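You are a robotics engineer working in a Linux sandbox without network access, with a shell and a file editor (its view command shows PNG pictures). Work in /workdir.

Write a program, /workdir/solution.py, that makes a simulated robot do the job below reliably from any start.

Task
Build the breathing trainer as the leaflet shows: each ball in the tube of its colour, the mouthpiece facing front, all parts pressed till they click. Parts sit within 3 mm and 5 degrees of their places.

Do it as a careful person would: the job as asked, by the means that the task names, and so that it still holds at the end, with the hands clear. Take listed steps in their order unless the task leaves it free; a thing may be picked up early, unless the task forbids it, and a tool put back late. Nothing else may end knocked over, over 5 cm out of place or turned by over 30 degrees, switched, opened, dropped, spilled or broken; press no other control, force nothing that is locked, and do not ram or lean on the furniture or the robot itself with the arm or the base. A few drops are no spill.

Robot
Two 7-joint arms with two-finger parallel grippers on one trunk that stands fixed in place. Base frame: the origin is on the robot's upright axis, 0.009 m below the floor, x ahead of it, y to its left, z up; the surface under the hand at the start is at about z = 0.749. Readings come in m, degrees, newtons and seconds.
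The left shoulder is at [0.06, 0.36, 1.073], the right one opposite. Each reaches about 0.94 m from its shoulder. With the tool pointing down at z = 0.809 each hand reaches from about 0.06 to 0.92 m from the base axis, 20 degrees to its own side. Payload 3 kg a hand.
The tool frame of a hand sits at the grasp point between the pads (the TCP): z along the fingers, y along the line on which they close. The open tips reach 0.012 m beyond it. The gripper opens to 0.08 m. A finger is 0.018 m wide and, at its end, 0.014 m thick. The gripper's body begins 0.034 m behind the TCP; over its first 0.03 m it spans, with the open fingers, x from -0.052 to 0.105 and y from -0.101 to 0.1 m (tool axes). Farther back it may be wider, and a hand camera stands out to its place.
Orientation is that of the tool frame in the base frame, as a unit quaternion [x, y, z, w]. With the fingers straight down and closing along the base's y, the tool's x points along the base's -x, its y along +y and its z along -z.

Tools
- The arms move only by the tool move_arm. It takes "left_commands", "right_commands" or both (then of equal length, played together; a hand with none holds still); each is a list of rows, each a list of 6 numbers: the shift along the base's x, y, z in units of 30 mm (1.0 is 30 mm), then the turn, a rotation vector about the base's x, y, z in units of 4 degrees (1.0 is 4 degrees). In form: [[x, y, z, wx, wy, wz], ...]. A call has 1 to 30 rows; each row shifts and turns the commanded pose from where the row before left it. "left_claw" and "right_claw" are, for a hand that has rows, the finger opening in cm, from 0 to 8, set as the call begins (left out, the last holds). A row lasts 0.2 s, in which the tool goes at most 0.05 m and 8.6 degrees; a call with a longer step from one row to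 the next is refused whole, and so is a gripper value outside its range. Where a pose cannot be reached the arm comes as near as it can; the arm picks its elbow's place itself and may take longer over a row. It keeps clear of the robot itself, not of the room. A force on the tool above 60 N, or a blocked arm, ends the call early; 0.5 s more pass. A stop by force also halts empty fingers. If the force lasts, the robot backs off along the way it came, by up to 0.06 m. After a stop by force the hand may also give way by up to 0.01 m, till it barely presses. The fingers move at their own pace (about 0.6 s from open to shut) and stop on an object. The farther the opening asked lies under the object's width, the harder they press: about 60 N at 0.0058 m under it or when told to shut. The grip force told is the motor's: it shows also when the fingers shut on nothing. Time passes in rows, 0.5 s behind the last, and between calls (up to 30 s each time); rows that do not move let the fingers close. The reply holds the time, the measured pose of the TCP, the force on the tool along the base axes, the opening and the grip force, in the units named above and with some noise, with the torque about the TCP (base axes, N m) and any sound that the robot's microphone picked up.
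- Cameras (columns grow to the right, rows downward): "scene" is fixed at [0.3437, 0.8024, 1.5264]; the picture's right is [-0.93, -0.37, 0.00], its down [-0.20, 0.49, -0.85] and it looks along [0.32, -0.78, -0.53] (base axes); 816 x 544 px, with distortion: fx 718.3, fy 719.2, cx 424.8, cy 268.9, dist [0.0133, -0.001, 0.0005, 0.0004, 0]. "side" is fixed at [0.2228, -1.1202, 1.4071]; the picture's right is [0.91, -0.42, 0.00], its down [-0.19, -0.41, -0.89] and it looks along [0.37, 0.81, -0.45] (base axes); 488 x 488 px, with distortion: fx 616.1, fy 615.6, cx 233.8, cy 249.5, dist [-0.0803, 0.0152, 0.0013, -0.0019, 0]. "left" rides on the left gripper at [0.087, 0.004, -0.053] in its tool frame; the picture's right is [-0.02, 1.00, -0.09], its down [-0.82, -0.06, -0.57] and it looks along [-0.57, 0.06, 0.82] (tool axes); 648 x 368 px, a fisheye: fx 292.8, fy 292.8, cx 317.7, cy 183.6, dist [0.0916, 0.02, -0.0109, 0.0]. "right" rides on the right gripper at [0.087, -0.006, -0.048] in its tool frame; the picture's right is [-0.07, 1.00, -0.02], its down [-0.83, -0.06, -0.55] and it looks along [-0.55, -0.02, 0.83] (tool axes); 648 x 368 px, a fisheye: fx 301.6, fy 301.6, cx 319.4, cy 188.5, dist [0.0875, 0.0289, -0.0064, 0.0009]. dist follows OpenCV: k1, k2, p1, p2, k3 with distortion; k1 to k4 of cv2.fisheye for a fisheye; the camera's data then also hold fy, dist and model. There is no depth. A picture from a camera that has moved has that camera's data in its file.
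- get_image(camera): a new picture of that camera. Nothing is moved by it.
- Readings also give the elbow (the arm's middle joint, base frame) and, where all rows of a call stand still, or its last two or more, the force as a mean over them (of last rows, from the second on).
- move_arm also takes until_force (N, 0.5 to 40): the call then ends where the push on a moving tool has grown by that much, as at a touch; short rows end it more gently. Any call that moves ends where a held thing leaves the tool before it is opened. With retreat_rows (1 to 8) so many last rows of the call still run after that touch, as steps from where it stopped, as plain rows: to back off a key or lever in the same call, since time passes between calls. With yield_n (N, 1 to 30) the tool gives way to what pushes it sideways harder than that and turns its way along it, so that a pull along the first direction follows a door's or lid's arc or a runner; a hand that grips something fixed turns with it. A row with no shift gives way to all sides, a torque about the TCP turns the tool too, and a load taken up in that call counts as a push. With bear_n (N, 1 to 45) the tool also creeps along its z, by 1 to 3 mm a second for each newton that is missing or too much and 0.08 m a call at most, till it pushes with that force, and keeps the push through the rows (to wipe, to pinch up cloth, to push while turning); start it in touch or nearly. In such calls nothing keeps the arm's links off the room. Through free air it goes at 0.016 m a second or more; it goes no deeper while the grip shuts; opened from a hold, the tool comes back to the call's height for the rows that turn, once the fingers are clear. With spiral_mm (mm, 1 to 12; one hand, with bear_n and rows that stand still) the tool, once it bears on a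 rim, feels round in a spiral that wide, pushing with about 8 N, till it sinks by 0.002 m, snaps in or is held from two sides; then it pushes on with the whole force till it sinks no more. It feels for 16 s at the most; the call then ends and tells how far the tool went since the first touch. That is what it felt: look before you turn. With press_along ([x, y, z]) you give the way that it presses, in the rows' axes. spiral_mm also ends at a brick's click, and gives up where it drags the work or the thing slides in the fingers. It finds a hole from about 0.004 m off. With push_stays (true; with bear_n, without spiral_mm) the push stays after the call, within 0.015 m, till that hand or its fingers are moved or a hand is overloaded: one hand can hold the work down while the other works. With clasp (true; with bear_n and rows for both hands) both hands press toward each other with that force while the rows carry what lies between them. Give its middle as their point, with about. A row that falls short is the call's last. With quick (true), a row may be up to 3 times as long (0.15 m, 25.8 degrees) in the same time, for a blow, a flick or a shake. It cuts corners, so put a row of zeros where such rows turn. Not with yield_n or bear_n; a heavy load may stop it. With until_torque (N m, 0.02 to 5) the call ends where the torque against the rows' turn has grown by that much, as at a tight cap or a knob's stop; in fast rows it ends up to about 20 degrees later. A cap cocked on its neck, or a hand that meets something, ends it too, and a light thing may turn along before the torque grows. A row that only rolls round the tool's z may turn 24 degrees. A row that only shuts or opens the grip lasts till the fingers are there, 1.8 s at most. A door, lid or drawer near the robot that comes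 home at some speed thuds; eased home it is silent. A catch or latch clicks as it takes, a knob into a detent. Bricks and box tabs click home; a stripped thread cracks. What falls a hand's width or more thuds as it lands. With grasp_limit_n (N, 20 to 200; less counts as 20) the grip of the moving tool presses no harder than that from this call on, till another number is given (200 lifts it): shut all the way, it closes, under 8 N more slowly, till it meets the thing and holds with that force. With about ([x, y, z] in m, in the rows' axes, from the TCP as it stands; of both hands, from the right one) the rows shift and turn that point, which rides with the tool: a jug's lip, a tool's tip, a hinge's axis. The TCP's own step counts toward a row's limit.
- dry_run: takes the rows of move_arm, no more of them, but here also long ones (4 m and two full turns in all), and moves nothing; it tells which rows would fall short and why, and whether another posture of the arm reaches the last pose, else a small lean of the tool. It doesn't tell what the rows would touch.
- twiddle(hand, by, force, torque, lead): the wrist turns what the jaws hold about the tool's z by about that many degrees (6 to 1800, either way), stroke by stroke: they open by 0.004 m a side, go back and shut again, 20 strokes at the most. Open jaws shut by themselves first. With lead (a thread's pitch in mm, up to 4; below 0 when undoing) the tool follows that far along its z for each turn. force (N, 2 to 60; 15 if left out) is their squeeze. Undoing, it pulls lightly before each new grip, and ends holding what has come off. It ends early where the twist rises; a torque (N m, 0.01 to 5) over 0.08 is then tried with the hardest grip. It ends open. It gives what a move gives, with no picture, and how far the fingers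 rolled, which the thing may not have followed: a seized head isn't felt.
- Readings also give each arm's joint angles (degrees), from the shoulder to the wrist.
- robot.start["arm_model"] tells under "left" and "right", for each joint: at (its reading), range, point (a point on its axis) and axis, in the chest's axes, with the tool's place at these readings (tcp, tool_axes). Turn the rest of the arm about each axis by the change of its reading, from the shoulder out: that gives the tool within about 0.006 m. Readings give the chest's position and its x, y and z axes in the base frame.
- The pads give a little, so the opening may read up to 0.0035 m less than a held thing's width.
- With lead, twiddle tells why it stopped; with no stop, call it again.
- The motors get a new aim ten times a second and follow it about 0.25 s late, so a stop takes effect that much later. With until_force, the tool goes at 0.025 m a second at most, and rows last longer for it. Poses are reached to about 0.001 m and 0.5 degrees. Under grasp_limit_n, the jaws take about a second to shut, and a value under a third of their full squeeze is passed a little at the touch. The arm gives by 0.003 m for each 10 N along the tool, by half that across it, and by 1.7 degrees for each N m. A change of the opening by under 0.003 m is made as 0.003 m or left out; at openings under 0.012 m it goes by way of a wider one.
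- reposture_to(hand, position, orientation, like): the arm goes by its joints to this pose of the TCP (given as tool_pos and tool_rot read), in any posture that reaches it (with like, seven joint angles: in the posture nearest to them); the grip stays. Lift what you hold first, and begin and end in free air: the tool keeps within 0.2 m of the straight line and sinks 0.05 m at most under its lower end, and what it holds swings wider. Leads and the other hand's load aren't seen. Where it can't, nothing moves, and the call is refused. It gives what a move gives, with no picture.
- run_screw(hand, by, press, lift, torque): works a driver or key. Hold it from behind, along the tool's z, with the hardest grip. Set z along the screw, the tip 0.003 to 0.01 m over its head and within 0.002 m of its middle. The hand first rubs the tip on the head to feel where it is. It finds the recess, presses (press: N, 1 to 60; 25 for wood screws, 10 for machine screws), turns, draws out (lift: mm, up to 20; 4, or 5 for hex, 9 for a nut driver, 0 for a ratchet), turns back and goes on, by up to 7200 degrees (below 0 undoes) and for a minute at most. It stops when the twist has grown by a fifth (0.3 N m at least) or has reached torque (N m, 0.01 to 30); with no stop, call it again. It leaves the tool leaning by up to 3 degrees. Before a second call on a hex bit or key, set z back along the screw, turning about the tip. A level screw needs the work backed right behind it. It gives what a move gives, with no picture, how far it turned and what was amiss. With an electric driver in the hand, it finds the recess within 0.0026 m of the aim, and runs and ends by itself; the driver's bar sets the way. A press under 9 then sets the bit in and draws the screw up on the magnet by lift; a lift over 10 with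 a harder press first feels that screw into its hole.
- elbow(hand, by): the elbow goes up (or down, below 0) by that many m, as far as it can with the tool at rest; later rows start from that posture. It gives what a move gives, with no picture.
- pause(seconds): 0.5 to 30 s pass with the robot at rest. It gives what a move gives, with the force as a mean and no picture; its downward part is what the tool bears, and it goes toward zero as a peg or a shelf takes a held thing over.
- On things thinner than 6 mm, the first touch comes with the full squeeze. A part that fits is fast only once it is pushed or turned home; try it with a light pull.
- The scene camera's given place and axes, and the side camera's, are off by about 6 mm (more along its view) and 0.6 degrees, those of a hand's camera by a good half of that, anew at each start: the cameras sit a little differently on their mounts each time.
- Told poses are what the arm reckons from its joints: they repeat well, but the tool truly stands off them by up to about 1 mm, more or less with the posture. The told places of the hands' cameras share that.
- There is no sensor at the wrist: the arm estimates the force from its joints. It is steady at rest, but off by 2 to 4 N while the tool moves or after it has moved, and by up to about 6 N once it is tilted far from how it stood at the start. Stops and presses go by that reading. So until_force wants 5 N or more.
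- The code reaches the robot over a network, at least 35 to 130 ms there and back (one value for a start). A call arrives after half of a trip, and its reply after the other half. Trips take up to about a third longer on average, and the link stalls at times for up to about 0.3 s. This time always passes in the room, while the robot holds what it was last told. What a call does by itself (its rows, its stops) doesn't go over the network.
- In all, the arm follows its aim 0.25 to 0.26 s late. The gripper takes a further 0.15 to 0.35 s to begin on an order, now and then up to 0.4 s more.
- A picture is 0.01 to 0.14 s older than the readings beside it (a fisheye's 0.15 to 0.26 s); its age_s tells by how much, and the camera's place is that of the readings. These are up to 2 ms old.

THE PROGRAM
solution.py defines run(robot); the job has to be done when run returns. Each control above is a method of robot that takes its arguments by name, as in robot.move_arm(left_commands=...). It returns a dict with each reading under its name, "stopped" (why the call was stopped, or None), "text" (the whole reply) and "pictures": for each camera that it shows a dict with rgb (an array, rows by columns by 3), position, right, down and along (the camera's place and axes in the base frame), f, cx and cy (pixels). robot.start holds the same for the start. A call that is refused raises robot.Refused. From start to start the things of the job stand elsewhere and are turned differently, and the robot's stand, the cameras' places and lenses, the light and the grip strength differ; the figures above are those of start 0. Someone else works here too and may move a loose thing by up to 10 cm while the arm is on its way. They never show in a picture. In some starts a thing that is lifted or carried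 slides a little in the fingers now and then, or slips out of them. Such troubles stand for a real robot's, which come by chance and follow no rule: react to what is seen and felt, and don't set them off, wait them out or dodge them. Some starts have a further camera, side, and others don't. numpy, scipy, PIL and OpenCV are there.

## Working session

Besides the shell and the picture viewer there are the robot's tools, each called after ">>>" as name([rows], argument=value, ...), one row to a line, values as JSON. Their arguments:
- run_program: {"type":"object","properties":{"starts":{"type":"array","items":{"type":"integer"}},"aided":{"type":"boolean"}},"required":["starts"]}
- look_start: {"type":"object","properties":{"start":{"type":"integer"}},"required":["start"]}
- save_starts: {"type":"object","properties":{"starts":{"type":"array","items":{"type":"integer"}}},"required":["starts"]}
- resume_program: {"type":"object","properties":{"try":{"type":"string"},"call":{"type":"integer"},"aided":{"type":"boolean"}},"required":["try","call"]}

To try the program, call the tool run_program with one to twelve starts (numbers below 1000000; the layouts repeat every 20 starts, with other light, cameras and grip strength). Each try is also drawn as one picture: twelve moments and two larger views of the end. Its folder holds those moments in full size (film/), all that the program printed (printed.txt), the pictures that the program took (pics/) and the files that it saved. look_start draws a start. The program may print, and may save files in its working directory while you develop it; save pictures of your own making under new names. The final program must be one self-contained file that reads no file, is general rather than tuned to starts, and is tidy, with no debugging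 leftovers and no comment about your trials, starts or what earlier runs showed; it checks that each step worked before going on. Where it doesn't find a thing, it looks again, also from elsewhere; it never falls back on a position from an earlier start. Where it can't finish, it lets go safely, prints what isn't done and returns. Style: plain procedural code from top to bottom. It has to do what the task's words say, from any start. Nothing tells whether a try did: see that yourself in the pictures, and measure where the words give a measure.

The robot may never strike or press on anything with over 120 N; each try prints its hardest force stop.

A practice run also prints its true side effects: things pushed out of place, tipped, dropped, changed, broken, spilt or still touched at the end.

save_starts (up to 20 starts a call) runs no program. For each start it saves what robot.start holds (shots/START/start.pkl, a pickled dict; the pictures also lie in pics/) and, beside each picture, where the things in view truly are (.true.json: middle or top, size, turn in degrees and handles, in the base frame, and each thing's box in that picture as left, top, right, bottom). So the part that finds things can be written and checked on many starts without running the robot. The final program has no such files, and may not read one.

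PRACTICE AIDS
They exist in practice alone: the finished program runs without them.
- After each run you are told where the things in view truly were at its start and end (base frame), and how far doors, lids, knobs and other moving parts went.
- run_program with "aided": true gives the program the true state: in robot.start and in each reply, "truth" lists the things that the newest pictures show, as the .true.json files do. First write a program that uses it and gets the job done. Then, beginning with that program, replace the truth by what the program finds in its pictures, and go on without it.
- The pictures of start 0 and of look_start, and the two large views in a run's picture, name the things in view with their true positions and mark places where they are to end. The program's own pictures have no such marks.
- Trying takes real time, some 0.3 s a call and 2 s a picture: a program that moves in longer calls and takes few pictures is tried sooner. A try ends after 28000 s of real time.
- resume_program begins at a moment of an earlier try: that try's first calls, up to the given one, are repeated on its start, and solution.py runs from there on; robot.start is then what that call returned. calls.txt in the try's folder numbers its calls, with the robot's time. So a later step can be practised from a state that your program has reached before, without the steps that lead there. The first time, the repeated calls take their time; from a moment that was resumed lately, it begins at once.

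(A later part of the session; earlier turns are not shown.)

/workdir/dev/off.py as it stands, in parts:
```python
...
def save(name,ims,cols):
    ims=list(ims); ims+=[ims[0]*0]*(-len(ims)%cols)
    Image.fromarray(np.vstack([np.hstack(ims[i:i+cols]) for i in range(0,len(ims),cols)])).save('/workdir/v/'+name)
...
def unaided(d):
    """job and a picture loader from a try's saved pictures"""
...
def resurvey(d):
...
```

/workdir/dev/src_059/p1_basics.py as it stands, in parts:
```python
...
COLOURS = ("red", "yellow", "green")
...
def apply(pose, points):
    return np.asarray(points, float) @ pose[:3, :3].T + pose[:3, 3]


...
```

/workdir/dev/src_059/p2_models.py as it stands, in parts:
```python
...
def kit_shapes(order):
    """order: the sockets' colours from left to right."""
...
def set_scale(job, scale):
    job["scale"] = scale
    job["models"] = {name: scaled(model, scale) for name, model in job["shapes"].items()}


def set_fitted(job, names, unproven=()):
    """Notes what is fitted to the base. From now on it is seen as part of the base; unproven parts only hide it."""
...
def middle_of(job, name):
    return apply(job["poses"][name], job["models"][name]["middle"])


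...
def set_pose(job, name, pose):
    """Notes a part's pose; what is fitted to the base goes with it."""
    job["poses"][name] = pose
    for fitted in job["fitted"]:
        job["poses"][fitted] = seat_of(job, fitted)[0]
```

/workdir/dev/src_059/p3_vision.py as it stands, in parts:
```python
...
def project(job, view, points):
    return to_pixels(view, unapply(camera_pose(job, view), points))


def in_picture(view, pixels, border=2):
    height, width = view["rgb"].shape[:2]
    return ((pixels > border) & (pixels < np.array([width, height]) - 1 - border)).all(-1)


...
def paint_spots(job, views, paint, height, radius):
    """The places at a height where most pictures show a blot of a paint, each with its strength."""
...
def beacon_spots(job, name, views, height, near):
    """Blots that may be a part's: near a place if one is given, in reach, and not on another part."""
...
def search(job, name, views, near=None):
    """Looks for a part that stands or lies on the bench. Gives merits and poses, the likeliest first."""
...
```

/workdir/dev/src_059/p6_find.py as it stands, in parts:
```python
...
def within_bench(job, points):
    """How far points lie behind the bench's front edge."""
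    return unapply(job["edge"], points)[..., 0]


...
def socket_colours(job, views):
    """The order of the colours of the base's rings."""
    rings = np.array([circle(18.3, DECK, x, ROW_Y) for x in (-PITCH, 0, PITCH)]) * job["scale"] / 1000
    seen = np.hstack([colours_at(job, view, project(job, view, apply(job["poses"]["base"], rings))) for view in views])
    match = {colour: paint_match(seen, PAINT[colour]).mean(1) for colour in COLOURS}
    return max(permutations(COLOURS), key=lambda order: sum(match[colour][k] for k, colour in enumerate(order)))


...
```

```bash
cd /workdir && cat src/p8_handle.py
```

```text
# ---------------------------------------------------------------- handling

HARDEST_PRESS = 53.0
EDGE_GAP = 0.035  # the trainer is kept at least this far from the bench's edge


def still_holds(job, hand):
    return hand in job["held"] and opening(job, hand) > 0.6 * job["held"][hand]["width"]


def grip(job, hand, name, width):
    """Shuts the fingers on a part and checks that they stop at its width."""
    set_fingers(job, hand, 0.0, grasp_limit_n=30 if "ball" in name else 200)
    call(job, "pause", seconds=0.5)
    if not -0.0055 < opening(job, hand) - width < 0.004:
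        set_fingers(job, hand, max(width, opening(job, hand)) + PLAY)
        back_off(job, hand)
        raise Setback("the fingers did not get the %s" % name)


def take_hold(job, hand, name):
    """Notes that a hand has a part; the fingers have centred it."""
    pose = np.linalg.inv(tool_pose(job, hand)) @ job["poses"][name]
    edges = apply(pose, job["models"][name]["at"])
    across = edges[(np.abs(edges[:, [0, 2]]) < 0.01).all(1), 1]
    pose[1, 3] -= (across.min(initial=0) + across.max(initial=0)) / 2
    job["clicked"] = False
    job["held"] = {hand: {"name": name, "pose": pose, "sure": pose, "width": opening(job, hand), "lay": job["poses"][name]}}


def back_off(job, hand, distance=0.05):
    """Draws the fingers back along their length."""
    steer(job, hand, tool_pose(job, hand) @ frame(position=-distance * UP), pace=0.01)


def let_go(job, hand, play=0.007):
    job["held"].pop(hand, None)
    set_fingers(job, hand, opening(job, hand) + play)
    call(job, "pause", seconds=0.5)
    back_off(job, hand)


def slid_pose(job, hand, views):
    """The agreement and pose that a held part has at best if it slid or swivelled in the fingers.

    Strokes that a pose takes out of sight count as missed."""
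    hold, tool, found = job["held"][hand], tool_pose(job, hand), []
    expected = strokes_shown(job, hold["name"], tool @ hold["sure"], views) + 1
    slides = np.array(list(product(np.arange(-8, 9), [0], np.arange(-8, 9)))) * 0.003
    for tilt in range(-40, 41, 8):
        guesses = tool @ frame(turn(EY, tilt)) @ shifted([hold["sure"]] * len(slides), slides)
        scores = paint_score(job, hold["name"], guesses, views) - 3 * np.linalg.norm(slides, axis=1)
        for guess, freedom in product(guesses[np.argsort(-scores)[:2]], [2.0] if tilt else [2.0, 0.02]):
            spread = (0.001, 0.0001, 0.001, 0.02, freedom, 0.1 * freedom)
            pose, agreed = fit(job, hold["name"], guess, views, tool, spread, (9, 6, 4, 2))
            shown = min(1.0, strokes_shown(job, hold["name"], pose, views) / expected)
            found.append((agreed * shown - 0.015 * freedom, pose))
    return best_first(found)[0]


def measure_hold(job, hand, views):
    """Measures how a part sits in the fingers. Tells of a likely slide.

    One picture must be clear about a change, and what it shows holds only till the next look."""
    if not still_holds(job, hand):
        raise Setback("a part left the fingers")
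    hold, tool = job["held"][hand], tool_pose(job, hand)
    name, corners = hold["name"], job["models"][hold["name"]]["corners"]
    if "ball" in name:
        return False
    pose, agreed = fit(job, name, tool @ hold["sure"], views, tool, [0.0001] * 3 + [0.02] * 3, (3, 2))
    rival, slid = slid_pose(job, hand, views)
    far = np.linalg.norm(apply(slid, corners) - apply(pose, corners), axis=1).max() > 0.004
    proven = rival > max(agreed + 0.03, 0.3) if len(views) > 1 else far and rival > agreed + 0.25
    pose = slid if proven else pose
    if len(views) > 2:
        cocked, merit = fit(job, name, pose, views, tool, (0.001, 0.0003, 0.001, 2.0, 2.0, 2.0), (9, 6, 4, 2))
        pose = cocked if merit > max(agreed, rival) + 0.1 else pose
    job["poses"][name], hold["pose"] = pose, np.linalg.inv(tool) @ pose
    if len(views) > 1 or not proven:
        hold["sure"] = hold["pose"]
    return far and rival > agreed + 0.1


def check_hold(job, hand, doubt):
    """Looks at what a hand holds; in doubt, also from the side with the other hand. Gives the pictures."""
    hold, views = job["held"][hand], [take_picture(job, hand)]
    doubt = doubt or hold["pose"] is not hold["sure"]
    if measure_hold(job, hand, views) or doubt:
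        middle = middle_of(job, hold["name"])
        views += peek(job, OTHER[hand], middle, unit(middle - camera_pose(job, views[0])[:3, 3]))
        measure_hold(job, hand, views)
    return views


def pick(job, name, route, views):
    """Takes a part up, after a last look from just above it."""
    hand, width = route["hand"], route["width"]
    park(job, OTHER[hand])
    set_fingers(job, hand, width + PLAY)
    travel(job, hand, job["poses"][name] @ route["grasp"] @ frame(position=-HOVER * UP))
    view = take_picture(job, hand)
    pose = fit_on_bench(job, name, job["poses"][name], views + [view], (4, 2))[0]
    if fit_on_bench(job, name, pose, [view], (3, 2))[1] < 0.3:
        raise Setback("the %s is no longer where it was" % name)
    set_pose(job, name, pose)
    tool = above_floor(job, name, pose, (pose @ route["grasp"])[None], width)[0][0]
    if move(job, hand, [tool @ frame(position=-0.025 * UP)], until_force=8):
        move(job, hand, [tool], until_force=8)
    leeway = min(0.004 + 0.0015 * len(job["misses"]), 0.011)
    job["misses"].extend(finger_ends(tool_pose(job, hand), width))
    if np.linalg.norm((tool_pose(job, hand) - tool)[:3, 3]) > leeway:
        back_off(job, hand)
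        raise Setback("the fingers met something on their way to the %s" % name)
    grip(job, hand, name, width)
    job["misses"].clear()
    take_hold(job, hand, name)
    steer(job, hand, shifted(tool, 0.025 * UP), pace=0.008)
    measure_hold(job, hand, [take_picture(job, hand)])


def hand_over(job, giver, grasps, costs):
    """Passes a part, low over a free place, to the other hand, which takes it by a grasp that suits its seat."""
    hold, taker = job["held"][giver], OTHER[giver]
    name, give = hold["name"], np.linalg.inv(hold["pose"])
    cost, k, pose = plan_handover(job, giver, give, hold["width"], grasps, costs, 20, 0.0015)
    if not np.isfinite(cost):
        raise Setback("the %s can't be passed on as it is held" % name)
    grasp, width = grasps["tool"][k], grasps["width"][k]
    places = [spot + height * UP for _, spot in free_spots(job, obstacles(job), 0.04, 6, (0.68, 0.0, job["bench"]))
              for height in (0.08, 0.13, 0.19, 0.26)]
    pose = cheapest((cost + 1.0, pose), meeting(job, giver, give, grasp, places))[1]
    travel(job, giver, pose @ give)
    set_fingers(job, taker, width + PLAY)
    travel(job, taker, pose @ grasp @ frame(position=-HOVER * UP))
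    measure_hold(job, giver, [take_picture(job, hand) for hand in HANDS])
    tools = [job["poses"][name] @ grasp @ frame(position=-back * UP) for back in (0.0, 0.002, 0.004)]
    free = hand_gaps(job, giver, tool_pose(job, giver), hold["width"], tools, width) > 0.0005
    if not free.any():
        raise Setback("the %s has slid too far to be passed on" % name)
    tool = tools[free.argmax()]
    steer(job, taker, tool @ frame(position=-0.03 * UP), until_force=10)
    steer(job, taker, tool, until_force=10)
    grip(job, taker, name, width)
    take_hold(job, taker, name)
    job["held"][taker]["lay"] = hold["lay"]
    let_go(job, giver, PLAY)
    park(job, giver)


def get_hold(job, name, route, views):
    """Picks a part up and, if the route says so, passes it on. Gives the hand that holds it then."""
    pick(job, name, route, views)
    if route["onward"]:
        hand_over(job, route["hand"], *route["onward"])
    return next(iter(job["held"]))


def spare_places(job, name, lay, keep_free):
    """Goals (cost and pose) at which a part can wait in easy reach, upright or as it lay."""
    model, goals = job["models"][name], []
    front = heading(job["poses"]["base"][:3, 0]) if job["fitted"] else -90.0
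    points = np.vstack([obstacles(job, name), keep_free])
    for extra, rotation in [(0.0, np.eye(3))] + [(1.0, lay[:3, :3])] * bool(lay[2, 2] < 0.9):
        radius = np.linalg.norm(((model["corners"] - model["middle"]) @ rotation.T)[:, :2], axis=1).max()
        for cost, spot in free_spots(job, points, radius, 4, lay[:3, 3]):
            for yaw in [0] if model["round"] and not extra else range(-180, 180, 30):
                goals.append((cost + extra + abs(yaw) / 90 * (not extra),
                              resting(job, name, turn(UP, front + yaw) @ rotation, spot)))
    return goals


def feel_down(job, hand, goal):
    """Goes slowly toward a pose till the tool meets something. Tells whether it did."""
    job["idle"] = np.array(job["reading"][hand + "_ft_force"])
    return not move(job, hand, [goal], pace=0.002, until_force=6)


def put_down(job, hand, goals):
    """Sets what a hand holds on the bench, by touch."""
    for first in (True, False):
        cost, tool = placing(job, hand, goals)
        if not np.isfinite(cost):
            raise Setback("there is no place to put the %s down" % job["held"][hand]["name"])
        if first or np.abs(shifted(tool, 0.03 * UP) - tool_pose(job, hand)).max() > 0.025:
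            travel(job, hand, shifted(tool, 0.03 * UP))
        if first:
            measure_hold(job, hand, [take_picture(job, hand)])
    feel_down(job, hand, shifted(tool, -0.005 * UP))
    let_go(job, hand)


def touch(job, hand, tool, width, beyond):
    """Lowers the fingertips to a pose and beyond till they meet something. Tells whether they did."""
    park(job, OTHER[hand])
    set_fingers(job, hand, width)
    travel(job, hand, shifted(tool, 0.02 * UP))
    return feel_down(job, hand, shifted(tool, -beyond * UP))


def nudge(job, hand, step, twist=(0.0, 0.0, 0.0), count=1):
    """Shifts and turns the pose that the arm aims at, which lies beyond a pressing tool. Tells whether it went."""
    rows = [(np.append(step / 0.03, np.divide(twist, 4.0)) / count).tolist()] * count
    return not call(job, "move_arm", **{hand + "_commands": rows})["stopped"]


def press(job, hand, limit, lowest, spin=0.0):
    """Pushes straight down till a little past a click, or to a force or a height; turns by spin; then eases off.

    The arm bends under the push, so its sideways force and its turn are taken out as it goes."""
    start, aimed, turned = tool_pose(job, hand), np.zeros(3), np.zeros(3)
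    tool, force = start, force_on(job, hand)
    while tool[2, 3] > lowest and force[2] < limit and aimed[2] > -0.06:
        step = 0.00015 * force + 0.3 * (start - tool)[:3, 3]
        step[2] = -np.clip((limit - force[2]) / 5000, 0.001, 0.002)
        twist = 0.7 * twist_between(tool, start)
        if not nudge(job, hand, step, twist):
            return
        aimed, turned, tool, force = aimed + step, turned + twist, tool_pose(job, hand), force_on(job, hand)
        if job["clicked"] and not spin:
            limit = min(limit, force[2] + 3)
    if not spin or nudge(job, hand, np.zeros(3), spin * UP, 12):
        nudge(job, hand, (tool - start)[:3, 3] - aimed, twist_between(start, tool) - turned, 6)


def grip_in_place(job, name, goal):
    """Grips a part of the trainer by a grasp that also suits a goal. Gives the hand."""
    route = plan_route(job, name, [(0.0, goal)], False, name != "base")
    if not route or touch(job, route["hand"], job["poses"][name] @ route["grasp"], route["width"] + PLAY, 0.0):
        raise Setback("there is no room to grip the %s" % name)
    grip(job, route["hand"], name, route["width"])
    return route["hand"]


def room_to_slide(job, name, way, points):
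    """The least gap, seen from above, that a part keeps to points when it slides along a way."""
    skin, others = apply(job["poses"][name], job["models"][name]["skin"]), cKDTree(points[:, :2])
    return min(others.query((skin + share * way)[:, :2])[0].min() for share in (0.35, 0.7, 1.0))


def plan_drag(job, name):
    """How a fingertip best slides a flat part toward the arms: cost, hand, tool pose and way."""
    points, middle, best = obstacles(job, name), middle_of(job, name), (np.inf, None, None, None)
    height = apply(job["poses"][name], job["models"][name]["skin"])[:, 2].max()
    for length, bearing in product((0.13, 0.09, 0.05), range(90, 271, 15)) if name == "top" else []:
        way = length * turn(UP, bearing) @ EX
        room = room_to_slide(job, name, way, points)
        extra = 30 * max(0.72, reach_to(job, middle + way)) + 4 * ramp(room, 0.04, 0)
        if room > 0.005 and within_bench(job, middle + way) > 0.07 and extra < best[0]:
            spots = [middle + ahead * unit(way) for ahead in (0.014, 0.03, 0.045)]
            spots = [np.append(spot[:2], height) for spot in spots if gap_to(job, name, spot) < -0.007]
            cost, hand, tool = fingertip_pose(job, spots, 0.01, points, range(-60, 61, 15), ways=[way])
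            best = cheapest(best, (cost + extra, hand, tool, way))
    return best


def drag(job, name):
    """Slides a flat part toward the arms under a fingertip. Tells whether there was a way to."""
    cost, hand, tool, way = plan_drag(job, name)
    if not np.isfinite(cost):
        return False
    if touch(job, hand, tool, 0.01, 0.006):
        move(job, hand, [shifted(tool_pose(job, hand), way)], pace=0.005, bear_n=7, press_along=[0, 0, -1])
        job["poses"][name] = shifted(job["poses"][name], way)
    steer(job, hand, shifted(tool_pose(job, hand), 0.04 * UP))
    return True


def edge_gap(job, base):
    """How far a base stands from the bench's front edge."""
    return within_bench(job, apply(base, job["models"]["base"]["corners"])).min()


def site_cost(job, base):
    """What speaks against working on a base in a pose: its reach, its turn and the bench's edge."""
    reach = np.sum(((base[:2, 3] - (0.64, 0.0)) / (0.07, 0.1)) ** 2)
    corners = apply(base, job["models"]["base"]["corners"])
    edge = 4 * edge_risk(job, corners).max() + 10 * ramp(edge_gap(job, base), 0.06, 0.0)
    return reach + (wrap(heading(base[:3, 0]) + 90) / 25) ** 2 + edge


def trainer_slides(job):
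    """Free straight ways along which the trainer can slide to another place of work, each after its cost."""
    base, points = job["poses"]["base"], obstacles(job, "base", *job["fitted"])
    points = thinned(points[np.linalg.norm(points - base[:3, 3], axis=1) < 0.6] * (1, 1, 0), 0.003)
    ways = [np.array([x, y, base[2, 3]]) - base[:3, 3]
            for x, y in product(np.linspace(0.6, 0.72, 5), np.linspace(-0.2, 0.2, 9))]
    return [(site_cost(job, shifted(base, way)) + 10 * np.linalg.norm(way), way) for way in ways
            if edge_gap(job, shifted(base, way)) > EDGE_GAP + 0.01 and room_to_slide(job, "base", way, points) > 0.012]


def slide_trainer(job, slides):
    """Slides the trainer along the cheapest of some ways. Tells whether there was one."""
    cost, way = cheapest((np.inf, None), *slides)
    if not np.isfinite(cost):
        return False
    before = job["poses"]["base"]
    locate(job, "base")
    if np.linalg.norm((job["poses"]["base"] - before)[:3, 3]) > 0.01:
        raise Setback("the base is no longer where it was")
    handle = next((name for name in ("filter", "top") if name in job["fitted"]
                   and plan_route(job, name, [(0.0, job["poses"][name])], False)), "base")
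    hand = grip_in_place(job, handle, job["poses"][handle])
    start = tool_pose(job, hand)
    move(job, hand, [shifted(start, way)], pace=0.005, until_force=15)
    set_pose(job, "base", shifted(job["poses"]["base"], (tool_pose(job, hand) - start)[:3, 3] * [1, 1, 0]))
    let_go(job, hand)
    locate(job, "base")
    return True


def relocate(job, name, goals, views, may_hand_over=False):
    """Carries a part to one of some goals on the bench. Tells whether there was a way to."""
    route = plan_route(job, name, goals, may_hand_over)
    if route:
        put_down(job, get_hold(job, name, route, views), goals)
    return bool(route)


def stand_up(job, name, views):
    """Sets a lying part upright on a free place between the arms. Tells whether there was a way to."""
    goals = spare_places(job, name, frame(position=(0.6, 0.0, job["bench"])), work_area(job, job["poses"]["base"]))
    return job["poses"][name][2, 2] < 0.9 and "ball" not in name and relocate(job, name, goals, views, True)


def move_aside(job, name, keep_free):
    """Brings a loose part to a free place in easy reach. Tells whether there was a way to."""
    views = locate(job, name)
    return relocate(job, name, spare_places(job, name, job["poses"][name], keep_free), views) or drag(job, name)


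def work_area(job, base):
    """Points on the bench under and round a base, where the hands need room."""
    x, y = np.meshgrid(np.arange(-0.1, 0.101, 0.01), np.arange(-0.14, 0.081, 0.01))
    return apply(base, np.stack([x.ravel(), y.ravel(), 0 * x.ravel()], 1) * job["scale"])


def note_loss(job, name):
    """Guesses where a part is that left the hand: in its seat if it was over it, else on the bench."""
    pose, model = job["poses"][name], job["models"][name]
    if name != "base" and np.linalg.norm((seat_of(job, name)[0] - pose)[:2, 3]) < 0.012:
        set_fitted(job, job["fitted"], [name])
    else:
        rest = max(model["rests"], key=lambda rest: rest @ pose[2, :3])
        set_pose(job, name, resting(job, name, swing(pose[:3, :3] @ rest, UP) @ pose[:3, :3], middle_of(job, name)))


def free_hands(job):
    """Lifts the hands off the work and sets down what one still holds."""
    call(job, "pause", seconds=1.0)
    for hand in sorted(HANDS, key=lambda hand: hand in job["held"]):
        if hand in job["held"] and (job["clicked"] or not still_holds(job, hand)):
            hold = job["held"].pop(hand)
            set_fingers(job, hand, hold["width"] + 0.007)
            note_loss(job, hold["name"])
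        if hand in job["held"]:
            hold = job["held"][hand]
            move(job, hand, [shifted(tool_pose(job, hand), 0.02 * UP)], pace=0.01)
            keep_free = work_area(job, job["poses"]["base"])[:0 if hold["name"] == "base" else None]
            goals = spare_places(job, hold["name"], hold["lay"], keep_free) + [(6.0, hold["lay"])]
            put_down(job, hand, [(cost + 1.5 * job["dice"].random(), goal) for cost, goal in goals])
        elif tool_pose(job, hand)[2, 3] < job["bench"] + 0.3:
            if job["reading"][hand + "_grasp_force"] > 5:
                set_fingers(job, hand, opening(job, hand) + 0.007)
            move(job, hand, [tool_pose(job, hand) @ frame(position=-0.03 * UP)], pace=0.01)
        park(job, hand)
```

```bash
cd /workdir && cat src/p9_build.py; sed -n '/^ *85[0-9]/,/^ *905/p' runs/059_start105/calls.txt | cut -c1-170 | head -70
```

```text
# ---------------------------------------------------------------- building

# Where fingertips press on a part that stands in its seat, and how far they are open (mm).
PRESS_SPOTS = {"tube": (0, 0, TUBE_LENGTH, 14), "top": (0, -3, 18, 30),
               "filter": (0, 0, FILTER_HEIGHT, 13), "mouthpiece": (0, -1, 19, 26)}


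def work_places(job):
    """Poses of the base that face the robot in reach of both hands: cost, pose and the parts in the way."""
    skins = {name: thinned(apply(pose, job["models"][name]["skin"]), 0.008)
             for name, pose in job["poses"].items() if name != "base"}
    skins["clutter"] = job["clutter"][np.abs(job["clutter"][:, 1]) < 0.35]
    tall = cKDTree(job["clutter"][job["clutter"][:, 2] > job["bench"] + 0.11, :2])
    poses = [frame(turn(UP, yaw), (x, y, job["bench"]))
             for x, y, yaw in product(np.arange(0.58, 0.72, 0.015), np.arange(-0.15, 0.151, 0.015), (-90, -105, -75))]
    places = []
    for pose in [job["poses"]["base"]] + poses:
        cost, blocking = site_cost(job, pose) + 3 * ramp(tall.query(pose[:2, 3])[0], 0.22, 0.12), []
        for name, skin in skins.items():
            x, y, _ = unapply(pose, skin).T / job["scale"]
            if ((np.abs(x) < 0.085) & (np.abs(y) < 0.071)).any():
                blocking.append(name)
                cost += 100 if name == "clutter" else 4 if "ball" in name else 1.3
            elif ((np.abs(x) < 0.105) & (np.abs(y - 0.02) < 0.16)).any():
                cost += 0.4
        places.append((cost - 0.7 * (not places), pose, blocking if places else []))
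    return sorted(places, key=lambda place: place[0])


def bring_base(job):
    """Makes room and carries the base by its post to where both hands can work on it."""
    for _ in range(8):
        _, pose, blocking = work_places(job)[0]
        if pose is job["poses"]["base"]:
            return
        if "clutter" not in blocking and any(move_aside(job, name, work_area(job, pose)) for name in blocking):
            continue
        views = locate(job, "base")
        goals = [(cost, pose) for cost, pose, blocking in work_places(job) if not blocking][:12]
        if goals[0][1] is job["poses"]["base"] or relocate(job, "base", goals, views):
            locate(job, "base")
            return
        if not relocate(job, "base", spare_places(job, "base", job["poses"]["base"], np.zeros((0, 3))), views):
            make_room(job, "base")


def make_room(job, name):
    """Moves away the nearest loose part that can be moved, or else the trainer."""
    skin = thinned(apply(job["poses"][name], job["models"][name]["skin"]), 0.008)
    gaps = {other: gap_to(job, other, skin).min() for other in job["poses"] if other not in [name, "base"] + job["fitted"]}
    keep_free = np.vstack([work_area(job, job["poses"]["base"]), middle_of(job, name) + lathe([(0.05, 0), (0.12, 0)])])
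    if any(move_aside(job, other, keep_free) for other in sorted(gaps, key=gaps.get) if gaps[other] < 0.12):
        return
    grasps, slides = grasps_of(job, name), []
    for cost, way in trainer_slides(job):
        if np.linalg.norm(way) > 0.04:
            moved = dict(job, poses=dict(job["poses"]))
            set_pose(moved, "base", shifted(job["poses"]["base"], way))
            access = min(plan_drag(moved, name)[0], *(pick_costs(moved, hand, name, grasps)[1].min() for hand in HANDS))
            slides.append((cost if name == "base" else access + 0.3 * cost, way))
    if not slide_trainer(job, slides):
        raise Setback("there is no way to get at the %s" % name)


def keep_off_edge(job):
    """Slides the trainer back if it has come near the bench's edge."""
    for _ in range(3):
        if edge_gap(job, job["poses"]["base"]) < EDGE_GAP and not slide_trainer(job, trainer_slides(job)):
            make_room(job, "base")


def release_pose(job, name):
    """Where the hand lets go of a part: in its seat, or for a ball in its tube's mouth."""
    seat, depth = seat_of(job, name)
    return (shifted(seat, (depth - 0.001) * UP), 0.004) if "ball" in name else (seat, depth)


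def check_base(job, hand, views):
    """Follows the base in pictures; where they don't show it well, the other hand looks."""
    pose, agreed = fit_on_bench(job, "base", job["poses"]["base"], views, (14, 8, 4, 2))
    if agreed < 0.45 or strokes_shown(job, "base", pose, views) < 120:
        aim = apply(job["poses"]["base"], 0.03 * UP)
        views = views + peek(job, OTHER[hand], aim)
        agreed, pose = best_first([rated(job, "base", pose, views)] + search(job, "base", views, aim))[0]
    if agreed < 0.42:
        raise Setback("the base is no longer where it was")
    set_pose(job, "base", pose)


def line_up(job, hand, name, doubt):
    """Brings a held part just over its seat, measuring both on the way. Gives the tool pose that seats it."""
    for attempt in range(3):
        goal, depth = release_pose(job, name)
        cost, planned = placing(job, hand, [(0.0, goal)])
        if not np.isfinite(cost):
            raise Setback("the %s can't be brought to its seat as it is held" % name)
        from_post = unit((goal[:3, 3] - apply(job["poses"]["base"], POST_Y / 1000 * EY)) * (1, 1, 0))
        aside = 0.024 * from_post * (job["models"][name]["type"] not in ("ball", "top"))
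        travel(job, hand, overhead(job, hand, shifted(planned, aside + (depth + 0.03) * UP), 0.0)[0])
        check_base(job, hand, check_hold(job, hand, doubt and not attempt))
        goal, in_hand = release_pose(job, name)[0], job["held"][hand]["pose"]
        if job["models"][name]["round"]:
            rotation = (planned @ in_hand)[:3, :3]
            goal[:3, :3] = swing(rotation[:, 2], UP) @ rotation
        tool = above_floor(job, name, goal, (goal @ np.linalg.inv(in_hand))[None], opening(job, hand))[0][0]
        if np.abs(planned - tool)[:3, :3].max() < 0.06 and np.abs(planned - tool)[:3, 3].max() < 0.006:
            steer(job, hand, shifted(tool, (depth + 0.02) * UP), until_force=8)
            steer(job, hand, shifted(tool, (depth + 0.006) * UP), until_force=8)
            return tool
    raise Setback("the %s could not be lined up with its seat" % name)


def insert(job, hand, name):
    """Pushes a held part into its seat, as hard as the grip allows, and lets go."""
    for attempt in range(3):
        tool = line_up(job, hand, name, attempt > 0)
        depth = release_pose(job, name)[1]
        feel_down(job, hand, tool)
        if "ball" in name:
            return let_go(job, hand, 0.009)
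        inside = tool[2, 3] + depth - 0.005
        if tool_pose(job, hand)[2, 3] > inside:
            press(job, hand, 20 + 6 * attempt, inside - 0.001)
        if tool_pose(job, hand)[2, 3] < inside or job["clicked"]:
            press(job, hand, min(HARDEST_PRESS, job["reading"][hand + "_grasp_force"]), tool[2, 3] - 0.0035)
            return let_go(job, hand)
        steer(job, hand, shifted(tool_pose(job, hand), (depth + 0.01) * UP), pace=0.005)
    raise Setback("the %s does not go into its seat" % name)


def press_home(job, name, pose):
    """Presses a part that stands in its seat with the fingertips; the mouthpiece astride its elbow."""
    *spot, width = np.array(PRESS_SPOTS[job["models"][name]["type"]]) * job["scale"] / 1000
    yaws = heading(pose[:3, 1]) + np.array((0, 180) if name == "mouthpiece" else ANY_TURN)
    cost, hand, tool = fingertip_pose(job, [apply(pose, spot)], width, obstacles(job, name), range(-35, 36, 10), yaws)
    if not np.isfinite(cost):
        raise Setback("there is no room to press the %s" % name)
    if touch(job, hand, tool, width, 0.005):
        if name == "mouthpiece":
            nudge(job, hand, 0.003 * UP)
            set_fingers(job, hand, 0.0, grasp_limit_n=200)
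        press(job, hand, HARDEST_PRESS, tool[2, 3] - 0.012)
        set_fingers(job, hand, width + 0.006 * (name == "mouthpiece"))
    back_off(job, hand)


def ball_shows(job, name, views):
    """Whether a ball's hue shows through its tube, just over the deck."""
    points = apply(seat_of(job, name)[0], sphere(3, 6) * job["scale"] / 1000)
    seen = np.array([np.median(colours_at(job, view, project(job, view, points[None])), 1) for view in views], np.float32)
    hue, saturation, _ = cv2.cvtColor(seen, cv2.COLOR_RGB2HSV)[:, 0].T
    return bool(np.any((np.abs(wrap(hue - PAINTS[name.split()[0]][0])) < 52) & (saturation > 0.15)))


def seen_in_seat(job, name):
    """The pose in which a part is seen to stand in its seat, or None."""
    views = view_trainer(job, name)
    seat, depth = seat_of(job, name)
    if "ball" in name:
        return seat if ball_shows(job, name, views) else None
    spread = (0.0005, 0.0005, 0.005, 3.0, 3.0, 0.01 if job["models"][name]["round"] else 10.0)
    guesses = [seat @ frame(turn(UP, yaw), rise * UP)
               for yaw in (range(-60, 61, 15) if name == "mouthpiece" else [0]) for rise in (0.0, 0.004, 0.008)]
    agreed, pose = best_first(fit(job, name, guess, views, seat, spread, (10, 7, 4, 2))[::-1] for guess in guesses)[0]
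    x, y, z = unapply(seat, pose[:3, 3])
    return pose if agreed > 0.35 and np.hypot(x, y) < 0.004 and -0.003 < z < depth else None


def view_trainer(job, name):
    """Pictures of a part's seat from the front."""
    for _ in range(2):
        base = job["poses"]["base"]
        aim = (middle_of(job, name) + apply(base, 0.03 * UP)) / 2
        views = look(job, aim, 2, 0.21, side=-3 * base[:3, 1])
        pose, agreed = fit_on_bench(job, "base", base, views, (14, 8, 4, 2))
        if agreed > 0.45:
            set_pose(job, "base", pose)
            break
        locate(job, "base")
    return views


def face_front(job, name, pose):
    """Turns a seated part till it is seen to face front; a push keeps the base from turning along."""
    for _ in range(4):
        if pose is None:
            break
        seat = seat_of(job, name)[0]
        askew = wrap(heading(pose[:3, 0]) - heading(seat[:3, 0]))
        if abs(askew) < 2.5:
            return
        job["poses"][name] = pose
        hand = grip_in_place(job, name, seat)
        push = min(30.0, 0.8 * job["reading"][hand + "_grasp_force"])
        press(job, hand, push, tool_pose(job, hand)[2, 3] - 0.004, -askew)
        let_go(job, hand)
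        pose = seen_in_seat(job, name)
    raise Setback("the %s is not seen to face front" % name)


def fetch(job, name):
    """Gets a part into a hand, by a grasp with which it can be seated. Gives that hand."""
    may_hand_over = job["models"][name]["type"] not in ("ball", "mouthpiece")
    for attempt in range(6):
        views = locate(job, name)
        route = plan_route(job, name, [(0.0, release_pose(job, name)[0])], may_hand_over, True)
        if route:
            return get_hold(job, name, route, views)
        if attempt == 3:
            make_room(job, "base")
        elif not (stand_up(job, name, views) or move_aside(job, name, work_area(job, job["poses"]["base"]))):
            make_room(job, name)
    raise Setback("no grasp brings the %s to its seat" % name)


def fit_part(job, name):
    """Fetches a part, seats it and checks that it is home."""
    before = [other for other in job["fitted"] if other != name]
    if name not in job["fitted"]:
        insert(job, fetch(job, name), name)
    set_fitted(job, before, [name])
    pose = seen_in_seat(job, name)
    for _ in range(2):
        if pose is not None and not job["clicked"] and "ball" not in name:
            press_home(job, name, pose)
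            pose = seen_in_seat(job, name)
    if not job["clicked"] and pose is None:
        set_fitted(job, before)
        raise Setback("the %s is not in its seat" % name)
    if not job["clicked"] and pose[2, 3] > job["poses"][name][2, 3] + 0.0025:
        raise Setback("the %s does not go home" % name)
    if name == "mouthpiece":
        face_front(job, name, pose)
    if not job["clicked"] and "ball" not in name:
        print("The %s sits in its place and was pressed hard, but no click was heard." % name)
    set_fitted(job, before + [name])


def persist(job, step, *arguments):
    """Tries a step till it works. Tells whether it did."""
    for attempt in range(9):
        try:
            if attempt or job["held"]:
                free_hands(job)
            if attempt and step is fit_part:
                locate(job, "base")
            step(job, *arguments)
            return True
        except Exception as trouble:
            print("Setback: %s." % trouble)
    return False


def leave(job):
    """Takes the hands off the work; what can't be set down in a good place is lowered where it is."""
    if not persist(job, free_hands):
        for hand in list(job["held"]):
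            tool = tool_pose(job, hand)
            feel_down(job, hand, shifted(tool, (job["bench"] - tool[2, 3]) * UP))
            set_fingers(job, hand, job["held"].pop(hand)["width"] + PLAY)
        persist(job, free_hands)


def start_job(robot):
    """All that the program knows; the bench's height and the kit's scale are first guesses."""
    job = {"robot": robot, "reading": robot.start, "clicked": False, "idle": np.zeros(3), "misses": [],
           "bench": 0.745, "order": COLOURS, "shapes": kit_shapes(COLOURS), "poses": {}, "held": {}, "fitted": [],
           "gains": {}, "lenses": {}, "clutter": np.zeros((1, 3)), "dice": np.random.default_rng(0),
           "arms": {hand: read_arm(robot.start, hand) for hand in HANDS},
           "mounts": {hand: np.eye(4) for hand in HANDS}}
    for hand in HANDS:
        camera = make_view(job, hand, robot.start["pictures"][hand])["told"]
        job["lenses"][hand] = np.linalg.inv(tool_pose(job, hand)) @ camera
    set_scale(job, 1.0)
    return job


def run(robot):
    job = start_job(robot)
    ready = persist(job, survey)
    if ready:
        persist(job, bring_base)
    left, middle, right = job["order"]
    to_do = [colour + kind for kind in (" tube", " ball") for colour in (middle, left, right)]
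    to_do += ["top", "filter", "mouthpiece"]
    while ready and to_do:
        persist(job, keep_off_edge)
        if not persist(job, fit_part, to_do[0]):
            break
        to_do.pop(0)
    leave(job)
    print("Not done: " + ", ".join(to_do) + "." if to_do else "The breathing trainer is built.")
850 1336.7 s pause
851 1336.8 s get_image
852 1337.8 s dry_run
853 1341.8 s move_arm
854 1342.7 s move_arm
855 1344.1 s pause
856 1344.2 s get_image
857 1344.3 s dry_run
858 1349.7 s move_arm
859 1350.5 s move_arm
860 1351.9 s pause
861 1352.0 s get_image
862 1356.1 s dry_run
863 1358.3 s move_arm
864 1359.7 s move_arm
865 1361.1 s pause
866 1361.2 s get_image
867 1361.3 s dry_run
868 1367.7 s move_arm
869 1368.5 s move_arm
870 1370.0 s pause
871 1370.0 s get_image
872 1371.3 s dry_run
873 1374.3 s move_arm
874 1375.1 s move_arm
875 1376.5 s pause
876 1376.6 s get_image
877 1376.7 s dry_run
878 1382.1 s move_arm
879 1383.0 s move_arm
880 1384.3 s pause
881 1384.4 s get_image
882 1388.7 s dry_run
883 1392.1 s move_arm
884 1392.9 s move_arm
885 1394.3 s pause
886 1394.4 s get_image
887 1394.5 s dry_run
888 1397.9 s move_arm
889 1398.7 s move_arm
890 1400.1 s pause
891 1400.2 s get_image
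892 1400.4 s dry_run
893 1404.6 s move_arm
894 1405.4 s move_arm
895 1406.8 s pause
896 1406.9 s get_image
897 1407.0 s dry_run
898 1410.5 s move_arm
899 1411.3 s move_arm
900 1412.7 s pause
901 1412.8 s get_image
902 1413.5 s dry_run
903 1416.3 s move_arm
904 1417.7 s move_arm
905 1419.1 s pause
```

```bash
cd /workdir && cat > dev/s105.py <<'E'
exec(open('/workdir/dev/off.py').read())
d='059_start105'
job,groups,close=resurvey(d); B=job['bench']
_,fs,load0=unaided(d)
N={int(os.path.basename(f).split('_')[0]):f for f in fs}
def load(n): return load0(N[n])
E
cat > dev/t1.py <<'E'
exec(open('/workdir/dev/s105.py').read())
print(B,job['scale'],{k:middle_of(job,k) for k in job['poses']})
F=np.array([.540,.288,.759])
for n in N:
    if n<780 or n>1130: continue
    p=json.load(open(N[n])); v=load(n)
    px=project(job,v,F)
    print(n,v['camera'],np.array(p['position']),np.array(p['along']),px.round(0) if in_picture(v,px) else '')
E
python3 dev/t1.py
```

```text
0.7375848287785219 0.9864235208170242 {'base': array([0.765, 0.047, 0.794]), 'top': array([0.579, 0.237, 0.747]), 'red tube': array([ 0.644, -0.126,  0.752]), 'yellow tube': array([0.769, 0.193, 0.752]), 'green tube': array([0.587, 0.051, 0.752]), 'mouthpiece': array([ 0.657, -0.24 ,  0.763]), 'filter': array([0.872, 0.059, 0.761]), 'red ball': array([ 0.795, -0.173,  0.757]), 'yellow ball': array([ 0.807, -0.216,  0.756]), 'green ball': array([ 0.783, -0.131,  0.757])}
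808 left [0.547 0.098 0.901] [ 0.881 -0.262 -0.395] 
813 left [0.571 0.034 0.947] [ 0.782  0.056 -0.621] 
818 left [0.771 0.157 0.873] [ 0.758 -0.213 -0.616] 
823 left [0.926 0.136 0.914] [-0.367 -0.063 -0.928] 
828 left [0.813 0.273 0.909] [ 0.162 -0.579 -0.799] 
833 left [0.741 0.166 0.909] [ 0.593  0.057 -0.803] 
839 left [0.749 0.168 0.86 ] [ 0.611  0.124 -0.782] 
846 left [0.755 0.157 0.827] [ 0.61   0.126 -0.782] 
858 left [0.679 0.333 0.829] [-0.311 -0.948  0.073] 
860 right [0.525 0.124 0.894] [ 0.555  0.819 -0.143] 
878 right [0.713 0.047 0.947] [-0.137 -0.038 -0.99 ] [ 45. 337.]
895 left [0.589 0.032 0.955] [ 0.595  0.057 -0.802] 
900 left [ 0.664 -0.072  0.956] [ 0.245  0.546 -0.801] [549. 241.]
905 left [0.56  0.069 0.91 ] [ 0.581 -0.147 -0.801] 
910 left [0.715 0.055 0.931] [-0.367 -0.058 -0.928] [ 65. 299.]
915 left [0.718 0.183 0.985] [-0.247 -0.549 -0.798] [47. 10.]
920 left [ 0.522 -0.022  0.984] [ 0.54   0.262 -0.799] [580. 141.]
926 left [ 0.424 -0.026  0.912] [ 0.594  0.062 -0.802] 
931 left [ 0.623 -0.004  0.912] [-0.593 -0.061 -0.803] 
936 left [0.584 0.123 0.987] [-0.242 -0.547 -0.801] 
941 left [ 0.389 -0.081  0.987] [ 0.538  0.257 -0.803] [536. 234.]
946 left [ 0.59  -0.108  0.986] [ 0.245  0.545 -0.802] [489. 262.]
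951 left [0.495 0.085 0.986] [ 0.584 -0.145 -0.799] 
956 left [0.725 0.198 0.986] [-0.246 -0.547 -0.8  ] [57. 31.]
961 left [0.82  0.005 0.986] [-0.577  0.148 -0.804] [201. 292.]
966 left [0.921 0.246 0.913] [-0.24  -0.285 -0.928] 
971 left [0.747 0.138 0.919] [ 0.783  0.055 -0.62 ] 
976 left [0.744 0.068 0.937] [ 0.714  0.327 -0.62 ] 
982 left [0.917 0.292 0.991] [-0.239 -0.284 -0.928] [130. 337.]
987 left [0.946 0.349 1.034] [-0.246 -0.281 -0.927] [175. 339.]
992 left [0.805 0.191 0.96 ] [ 0.842  0.364 -0.398] 
997 left [0.767 0.172 1.057] [ 0.715  0.324 -0.619] 
1002 left [0.892 0.383 1.11 ] [-0.128 -0.354 -0.926] [149. 258.]
1007 left [0.895 0.232 0.922] [-0.048 -0.119 -0.992] 
1012 left [0.774 0.155 0.84 ] [ 0.917  0.061 -0.394] 
1017 left [0.749 0.082 0.939] [ 0.715  0.321 -0.621] 
1022 left [0.922 0.305 0.991] [-0.244 -0.283 -0.927] [139. 342.]
1034 right [ 0.792 -0.38   0.834] [ 0.927  0.021 -0.374] 
1039 right [ 0.975 -0.306  0.923] [-0.14  -0.021 -0.99 ] 
1044 right [ 0.913 -0.495  0.998] [-0.209  0.328 -0.921] 
1050 right [ 0.867 -0.268  0.99 ] [-0.043 -0.39  -0.92 ] 
1055 right [ 0.779 -0.365  0.904] [ 0.486 -0.383 -0.786] 
1060 right [ 0.912 -0.467  0.927] [-0.311  0.236 -0.921] 
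1065 right [ 0.788 -0.567  0.977] [ 0.294  0.541 -0.788] [593. 315.]
1070 right [ 0.778 -0.298  0.978] [ 0.325 -0.521 -0.789] 
1076 right [ 0.793 -0.405  0.834] [ 0.926  0.016 -0.377] 
1081 right [ 0.976 -0.332  0.922] [-0.142 -0.018 -0.99 ] 
1086 right [ 0.915 -0.52   0.998] [-0.216  0.322 -0.922] 
1092 right [ 0.869 -0.294  0.989] [-0.049 -0.387 -0.921] 
1100 left [0.407 0.424 1.095] [ 0.445  0.06  -0.893] [208. 159.]
1105 left [0.417 0.144 1.095] [ 0.449  0.052 -0.892] [432. 146.]
1110 left [0.546 0.074 1.067] [ 0.621  0.059 -0.782] 
1115 left [0.557 0.323 1.071] [ 0.594  0.065 -0.802] 
1123 right [ 0.401 -0.415  1.101] [ 0.47   0.017 -0.882] 
1129 right [ 0.411 -0.137  1.101] [ 0.469  0.014 -0.883] [597. 138.]
```

```bash
cd /workdir && cat >> dev/s105.py <<'E'
keys=list(N); SW=[]
for i,n in enumerate(keys):
    p=json.load(open(N[n])); q=np.array(p['position'])
    if n>900 and 'left' in N[n] and q[0]<.44 and q[1]>.36 and 1.08<q[2]<1.13 and abs(p['along'][1]-.06)<.02: SW.append(keys[i:i+8])
V0=[load(n) for n in (895,900,905,910)]
job['poses']={}
m,p=search(job,'base',V0)[0]; job['poses']={'base':p}
job['order']=socket_colours(dict(job,poses={'base':resurvey(d)[0]['poses']['base']}),close); job['shapes']=kit_shapes(job['order']); set_scale(job,job['scale'])
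set_fitted(job,[c+k for k in(' tube',' ball') for c in COLOURS]+['top'])
m,p=search(job,'base',V0,p[:3,3])[0]; set_pose(job,'base',p)
F=np.array([.540,.288,.759])
E
cat > dev/t1.py <<'E'
exec(open('/workdir/dev/s105.py').read())
print(m,p[:3,3],SW, within_bench(job,F))
for sw in SW:
    V=[load(n) for n in sw]
    print(sw)
    for h in (.022,.028):
        print('  ',[(round(s,3),tuple(q[:2].round(2))) for s,q in beacon_spots(job,'filter',V,B+h,None)])
    print('  O',[(round(s,3),tuple(q[:2].round(2))) for s,q in paint_spots(job,V,'orange',B+.024,.02)[:8]])
    t=time.time(); r=search(job,'filter',V)
    print('  ->',[(round(m,2),tuple(apply(p,job['models']['filter']['middle'])[:2].round(2))) for m,p in r[:10]],time.time()-t)
E
python3 dev/t1.py
```

```text
0.7238263639975507 [0.716 0.045 0.738] [[1100, 1105, 1110, 1115, 1123, 1129, 1134, 1140], [1232, 1238, 1243, 1248, 1256, 1261, 1266, 1271], [1530, 1535, 1540, 1545, 1553, 1558, 1563, 1568], [1665, 1670, 1676, 1681, 1689, 1694, 1699, 1704], [2160, 2165, 2170, 2175, 2183, 2188, 2193, 2198], [4033, 4038, 4043, 4048, 4056, 4061, 4066, 4072]] 0.07890070383527277
[1100, 1105, 1110, 1115, 1123, 1129, 1134, 1140]
   [(0.224, (1.0, -0.42)), (0.223, (0.96, -0.4)), (0.19, (0.51, 0.32)), (0.172, (0.94, 0.16)), (0.159, (0.9, 0.24)), (0.15, (0.9, -0.48)), (0.141, (0.71, -0.44)), (0.14, (0.88, -0.43)), (0.107, (0.8, 0.68)), (0.061, (0.99, 0.24))]
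   [(0.226, (0.98, -0.41)), (0.224, (0.96, -0.39)), (0.175, (0.51, 0.32)), (0.172, (0.93, 0.16)), (0.163, (0.89, -0.48)), (0.153, (0.9, 0.24)), (0.147, (0.87, -0.42)), (0.141, (0.7, -0.43)), (0.099, (0.8, 0.66)), (0.097, (0.99, 0.18))]
  O [(0.283, (0.71, -0.39)), (0.124, (0.79, -0.2)), (0.11, (0.78, -0.14)), (0.089, (0.75, 0.42)), (0.079, (0.8, 0.42)), (0.056, (0.72, 0.52)), (0.052, (0.69, -0.76)), (0.039, (0.54, 0.29))]
  -> [(0.42, (0.7, -0.43)), (0.36, (0.94, 0.15)), (0.36, (0.71, -0.43)), (0.33, (0.99, -0.4)), (0.33, (0.96, -0.4)), (0.33, (0.98, -0.4)), (0.32, (0.99, -0.41)), (0.32, (0.98, -0.4)), (0.32, (0.97, -0.4)), (0.31, (1.0, -0.41))] 1.1898438930511475
[1232, 1238, 1243, 1248, 1256, 1261, 1266, 1271]
   [(0.212, (0.99, -0.42)), (0.206, (0.96, -0.4)), (0.174, (0.91, -0.46)), (0.173, (0.51, 0.32)), (0.164, (0.87, -0.43)), (0.161, (0.93, 0.16)), (0.151, (0.7, -0.46)), (0.15, (0.9, 0.25)), (0.083, (0.8, 0.66)), (0.063, (0.99, 0.23))]
   [(0.216, (0.98, -0.41)), (0.209, (0.96, -0.39)), (0.18, (0.91, -0.46)), (0.169, (0.87, -0.42)), (0.162, (0.51, 0.32)), (0.162, (0.92, 0.16)), (0.154, (0.7, -0.46)), (0.147, (0.9, 0.24)), (0.085, (0.8, 0.65)), (0.052, (0.98, 0.24))]
  O [(0.271, (0.71, -0.39)), (0.142, (0.79, -0.2)), (0.081, (0.74, 0.42)), (0.064, (0.8, 0.42)), (0.059, (0.72, 0.52)), (0.047, (0.7, -0.76)), (0.031, (0.76, -0.76)), (0.03, (0.54, 0.28))]
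  -> [(0.33, (0.98, -0.4)), (0.33, (0.7, -0.46)), (0.33, (0.96, -0.39)), (0.33, (0.98, -0.4)), (0.32, (0.96, -0.4)), (0.31, (0.99, -0.41)), (0.31, (0.97, -0.4)), (0.3, (0.92, 0.16)), (0.3, (0.87, -0.42)), (0.3, (0.98, 0.24))] 1.1602387428283691
[1530, 1535, 1540, 1545, 1553, 1558, 1563, 1568]
   [(0.226, (1.0, -0.42)), (0.222, (0.96, -0.4)), (0.197, (0.51, 0.32)), (0.167, (0.94, 0.16)), (0.162, (0.9, 0.24)), (0.154, (0.88, -0.43)), (0.148, (0.9, -0.48)), (0.139, (0.7, -0.47)), (0.096, (0.8, 0.68)), (0.073, (0.99, 0.24))]
   [(0.23, (0.98, -0.41)), (0.224, (0.96, -0.39)), (0.179, (0.51, 0.32)), (0.167, (0.93, 0.16)), (0.165, (0.87, -0.42)), (0.16, (0.89, -0.48)), (0.155, (0.9, 0.24)), (0.142, (0.7, -0.46)), (0.089, (0.8, 0.65)), (0.086, (0.98, 0.19))]
  O [(0.281, (0.71, -0.39)), (0.122, (0.79, -0.2)), (0.107, (0.77, -0.13)), (0.086, (0.75, 0.42)), (0.076, (0.8, 0.42)), (0.058, (0.72, 0.52)), (0.048, (0.69, -0.76)), (0.038, (0.54, 0.29))]
  -> [(0.36, (0.94, 0.15)), (0.35, (0.94, 0.15)), (0.33, (0.93, 0.16)), (0.32, (0.71, -0.46)), (0.32, (0.96, -0.39)), (0.31, (0.98, -0.4)), (0.31, (1.0, -0.41)), (0.31, (0.93, 0.16)), (0.31, (0.98, -0.4)), (0.3, (0.96, -0.4))] 1.2231905460357666
[1665, 1670, 1676, 1681, 1689, 1694, 1699, 1704]
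   [(0.227, (1.0, -0.41)), (0.221, (0.96, -0.4)), (0.202, (0.51, 0.32)), (0.172, (0.92, -0.46)), (0.169, (0.88, -0.43)), (0.168, (0.93, 0.16)), (0.155, (0.9, 0.25)), (0.146, (0.7, -0.47)), (0.087, (0.8, 0.66)), (0.075, (0.99, 0.23))]
   [(0.232, (0.98, -0.41)), (0.225, (0.96, -0.39)), (0.184, (0.91, -0.46)), (0.181, (0.51, 0.32)), (0.179, (0.87, -0.42)), (0.169, (0.93, 0.16)), (0.149, (0.7, -0.46)), (0.145, (0.9, 0.24)), (0.087, (0.8, 0.64)), (0.065, (0.98, 0.24))]
  O [(0.28, (0.71, -0.39)), (0.129, (0.79, -0.19)), (0.079, (0.75, 0.42)), (0.072, (0.8, 0.42)), (0.058, (0.72, 0.52)), (0.047, (0.69, -0.76)), (0.042, (0.71, -0.69)), (0.039, (0.76, -0.76))]
  -> [(0.36, (0.98, -0.4)), (0.35, (0.96, -0.4)), (0.35, (0.93, 0.16)), (0.35, (0.94, 0.15)), (0.34, (1.0, -0.42)), (0.34, (0.71, -0.46)), (0.34, (0.98, -0.41)), (0.33, (0.99, -0.41)), (0.32, (0.95, 0.15)), (0.32, (0.98, -0.4))] 1.2546539306640625
[2160, 2165, 2170, 2175, 2183, 2188, 2193, 2198]
   [(0.214, (1.0, -0.41)), (0.203, (0.96, -0.4)), (0.196, (0.51, 0.32)), (0.179, (0.9, -0.48)), (0.168, (0.86, -0.45)), (0.154, (0.93, 0.16)), (0.146, (0.7, -0.47)), (0.133, (0.9, 0.25)), (0.085, (0.8, 0.68)), (0.065, (0.99, 0.2))]
   [(0.213, (0.99, -0.4)), (0.203, (0.96, -0.39)), (0.187, (0.89, -0.48)), (0.181, (0.51, 0.32)), (0.174, (0.85, -0.44)), (0.156, (0.92, 0.16)), (0.149, (0.7, -0.46)), (0.131, (0.9, 0.24)), (0.102, (0.79, 0.68)), (0.082, (0.98, 0.19))]
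  O [(0.276, (0.71, -0.39)), (0.133, (0.79, -0.2)), (0.109, (0.78, -0.14)), (0.08, (0.8, 0.42)), (0.078, (0.75, 0.42)), (0.062, (0.72, 0.52)), (0.043, (0.86, -0.76)), (0.039, (0.54, 0.28))]
  -> [(0.38, (0.98, -0.4)), (0.35, (0.98, -0.4)), (0.34, (0.89, -0.47)), (0.34, (0.98, -0.41)), (0.33, (0.97, -0.4)), (0.33, (0.7, -0.46)), (0.33, (1.0, -0.41)), (0.32, (0.86, -0.45)), (0.32, (0.98, -0.4)), (0.32, (0.96, -0.4))] 1.3172698020935059
[4033, 4038, 4043, 4048, 4056, 4061, 4066, 4072]
   [(0.218, (1.0, -0.42)), (0.215, (0.96, -0.4)), (0.194, (0.51, 0.32)), (0.181, (0.91, -0.47)), (0.168, (0.93, 0.16)), (0.166, (0.86, -0.44)), (0.148, (0.9, 0.25)), (0.141, (0.7, -0.47)), (0.121, (0.81, 0.64)), (0.069, (0.99, 0.23))]
   [(0.223, (0.98, -0.41)), (0.219, (0.96, -0.39)), (0.189, (0.9, -0.48)), (0.174, (0.51, 0.32)), (0.173, (0.86, -0.44)), (0.169, (0.92, 0.16)), (0.144, (0.7, -0.46)), (0.142, (0.9, 0.24)), (0.121, (0.8, 0.63)), (0.062, (0.98, 0.24))]
  O [(0.276, (0.71, -0.39)), (0.14, (0.79, -0.2)), (0.077, (0.75, 0.42)), (0.069, (0.8, 0.42)), (0.048, (0.72, 0.52)), (0.047, (0.69, -0.76)), (0.038, (0.71, 0.47)), (0.036, (0.54, 0.29))]
  -> [(0.36, (0.93, 0.16)), (0.35, (1.0, -0.41)), (0.35, (0.71, -0.46)), (0.34, (0.98, -0.4)), (0.33, (0.98, -0.4)), (0.33, (0.98, -0.42)), (0.33, (0.86, -0.45)), (0.33, (0.96, -0.39)), (0.33, (0.98, -0.4)), (0.32, (0.94, 0.15))] 1.1928319931030273
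```

```bash
cd /workdir && cat > dev/t1.py <<'E'
exec(open('/workdir/dev/s105.py').read())
V=[load(n) for n in SW[0]]
save('m.png',[V[0]['rgb'],V[1]['rgb'],V[3]['rgb'],V[7]['rgb']],2)
E
python3 dev/t1.py
```

```text
(no output)
```

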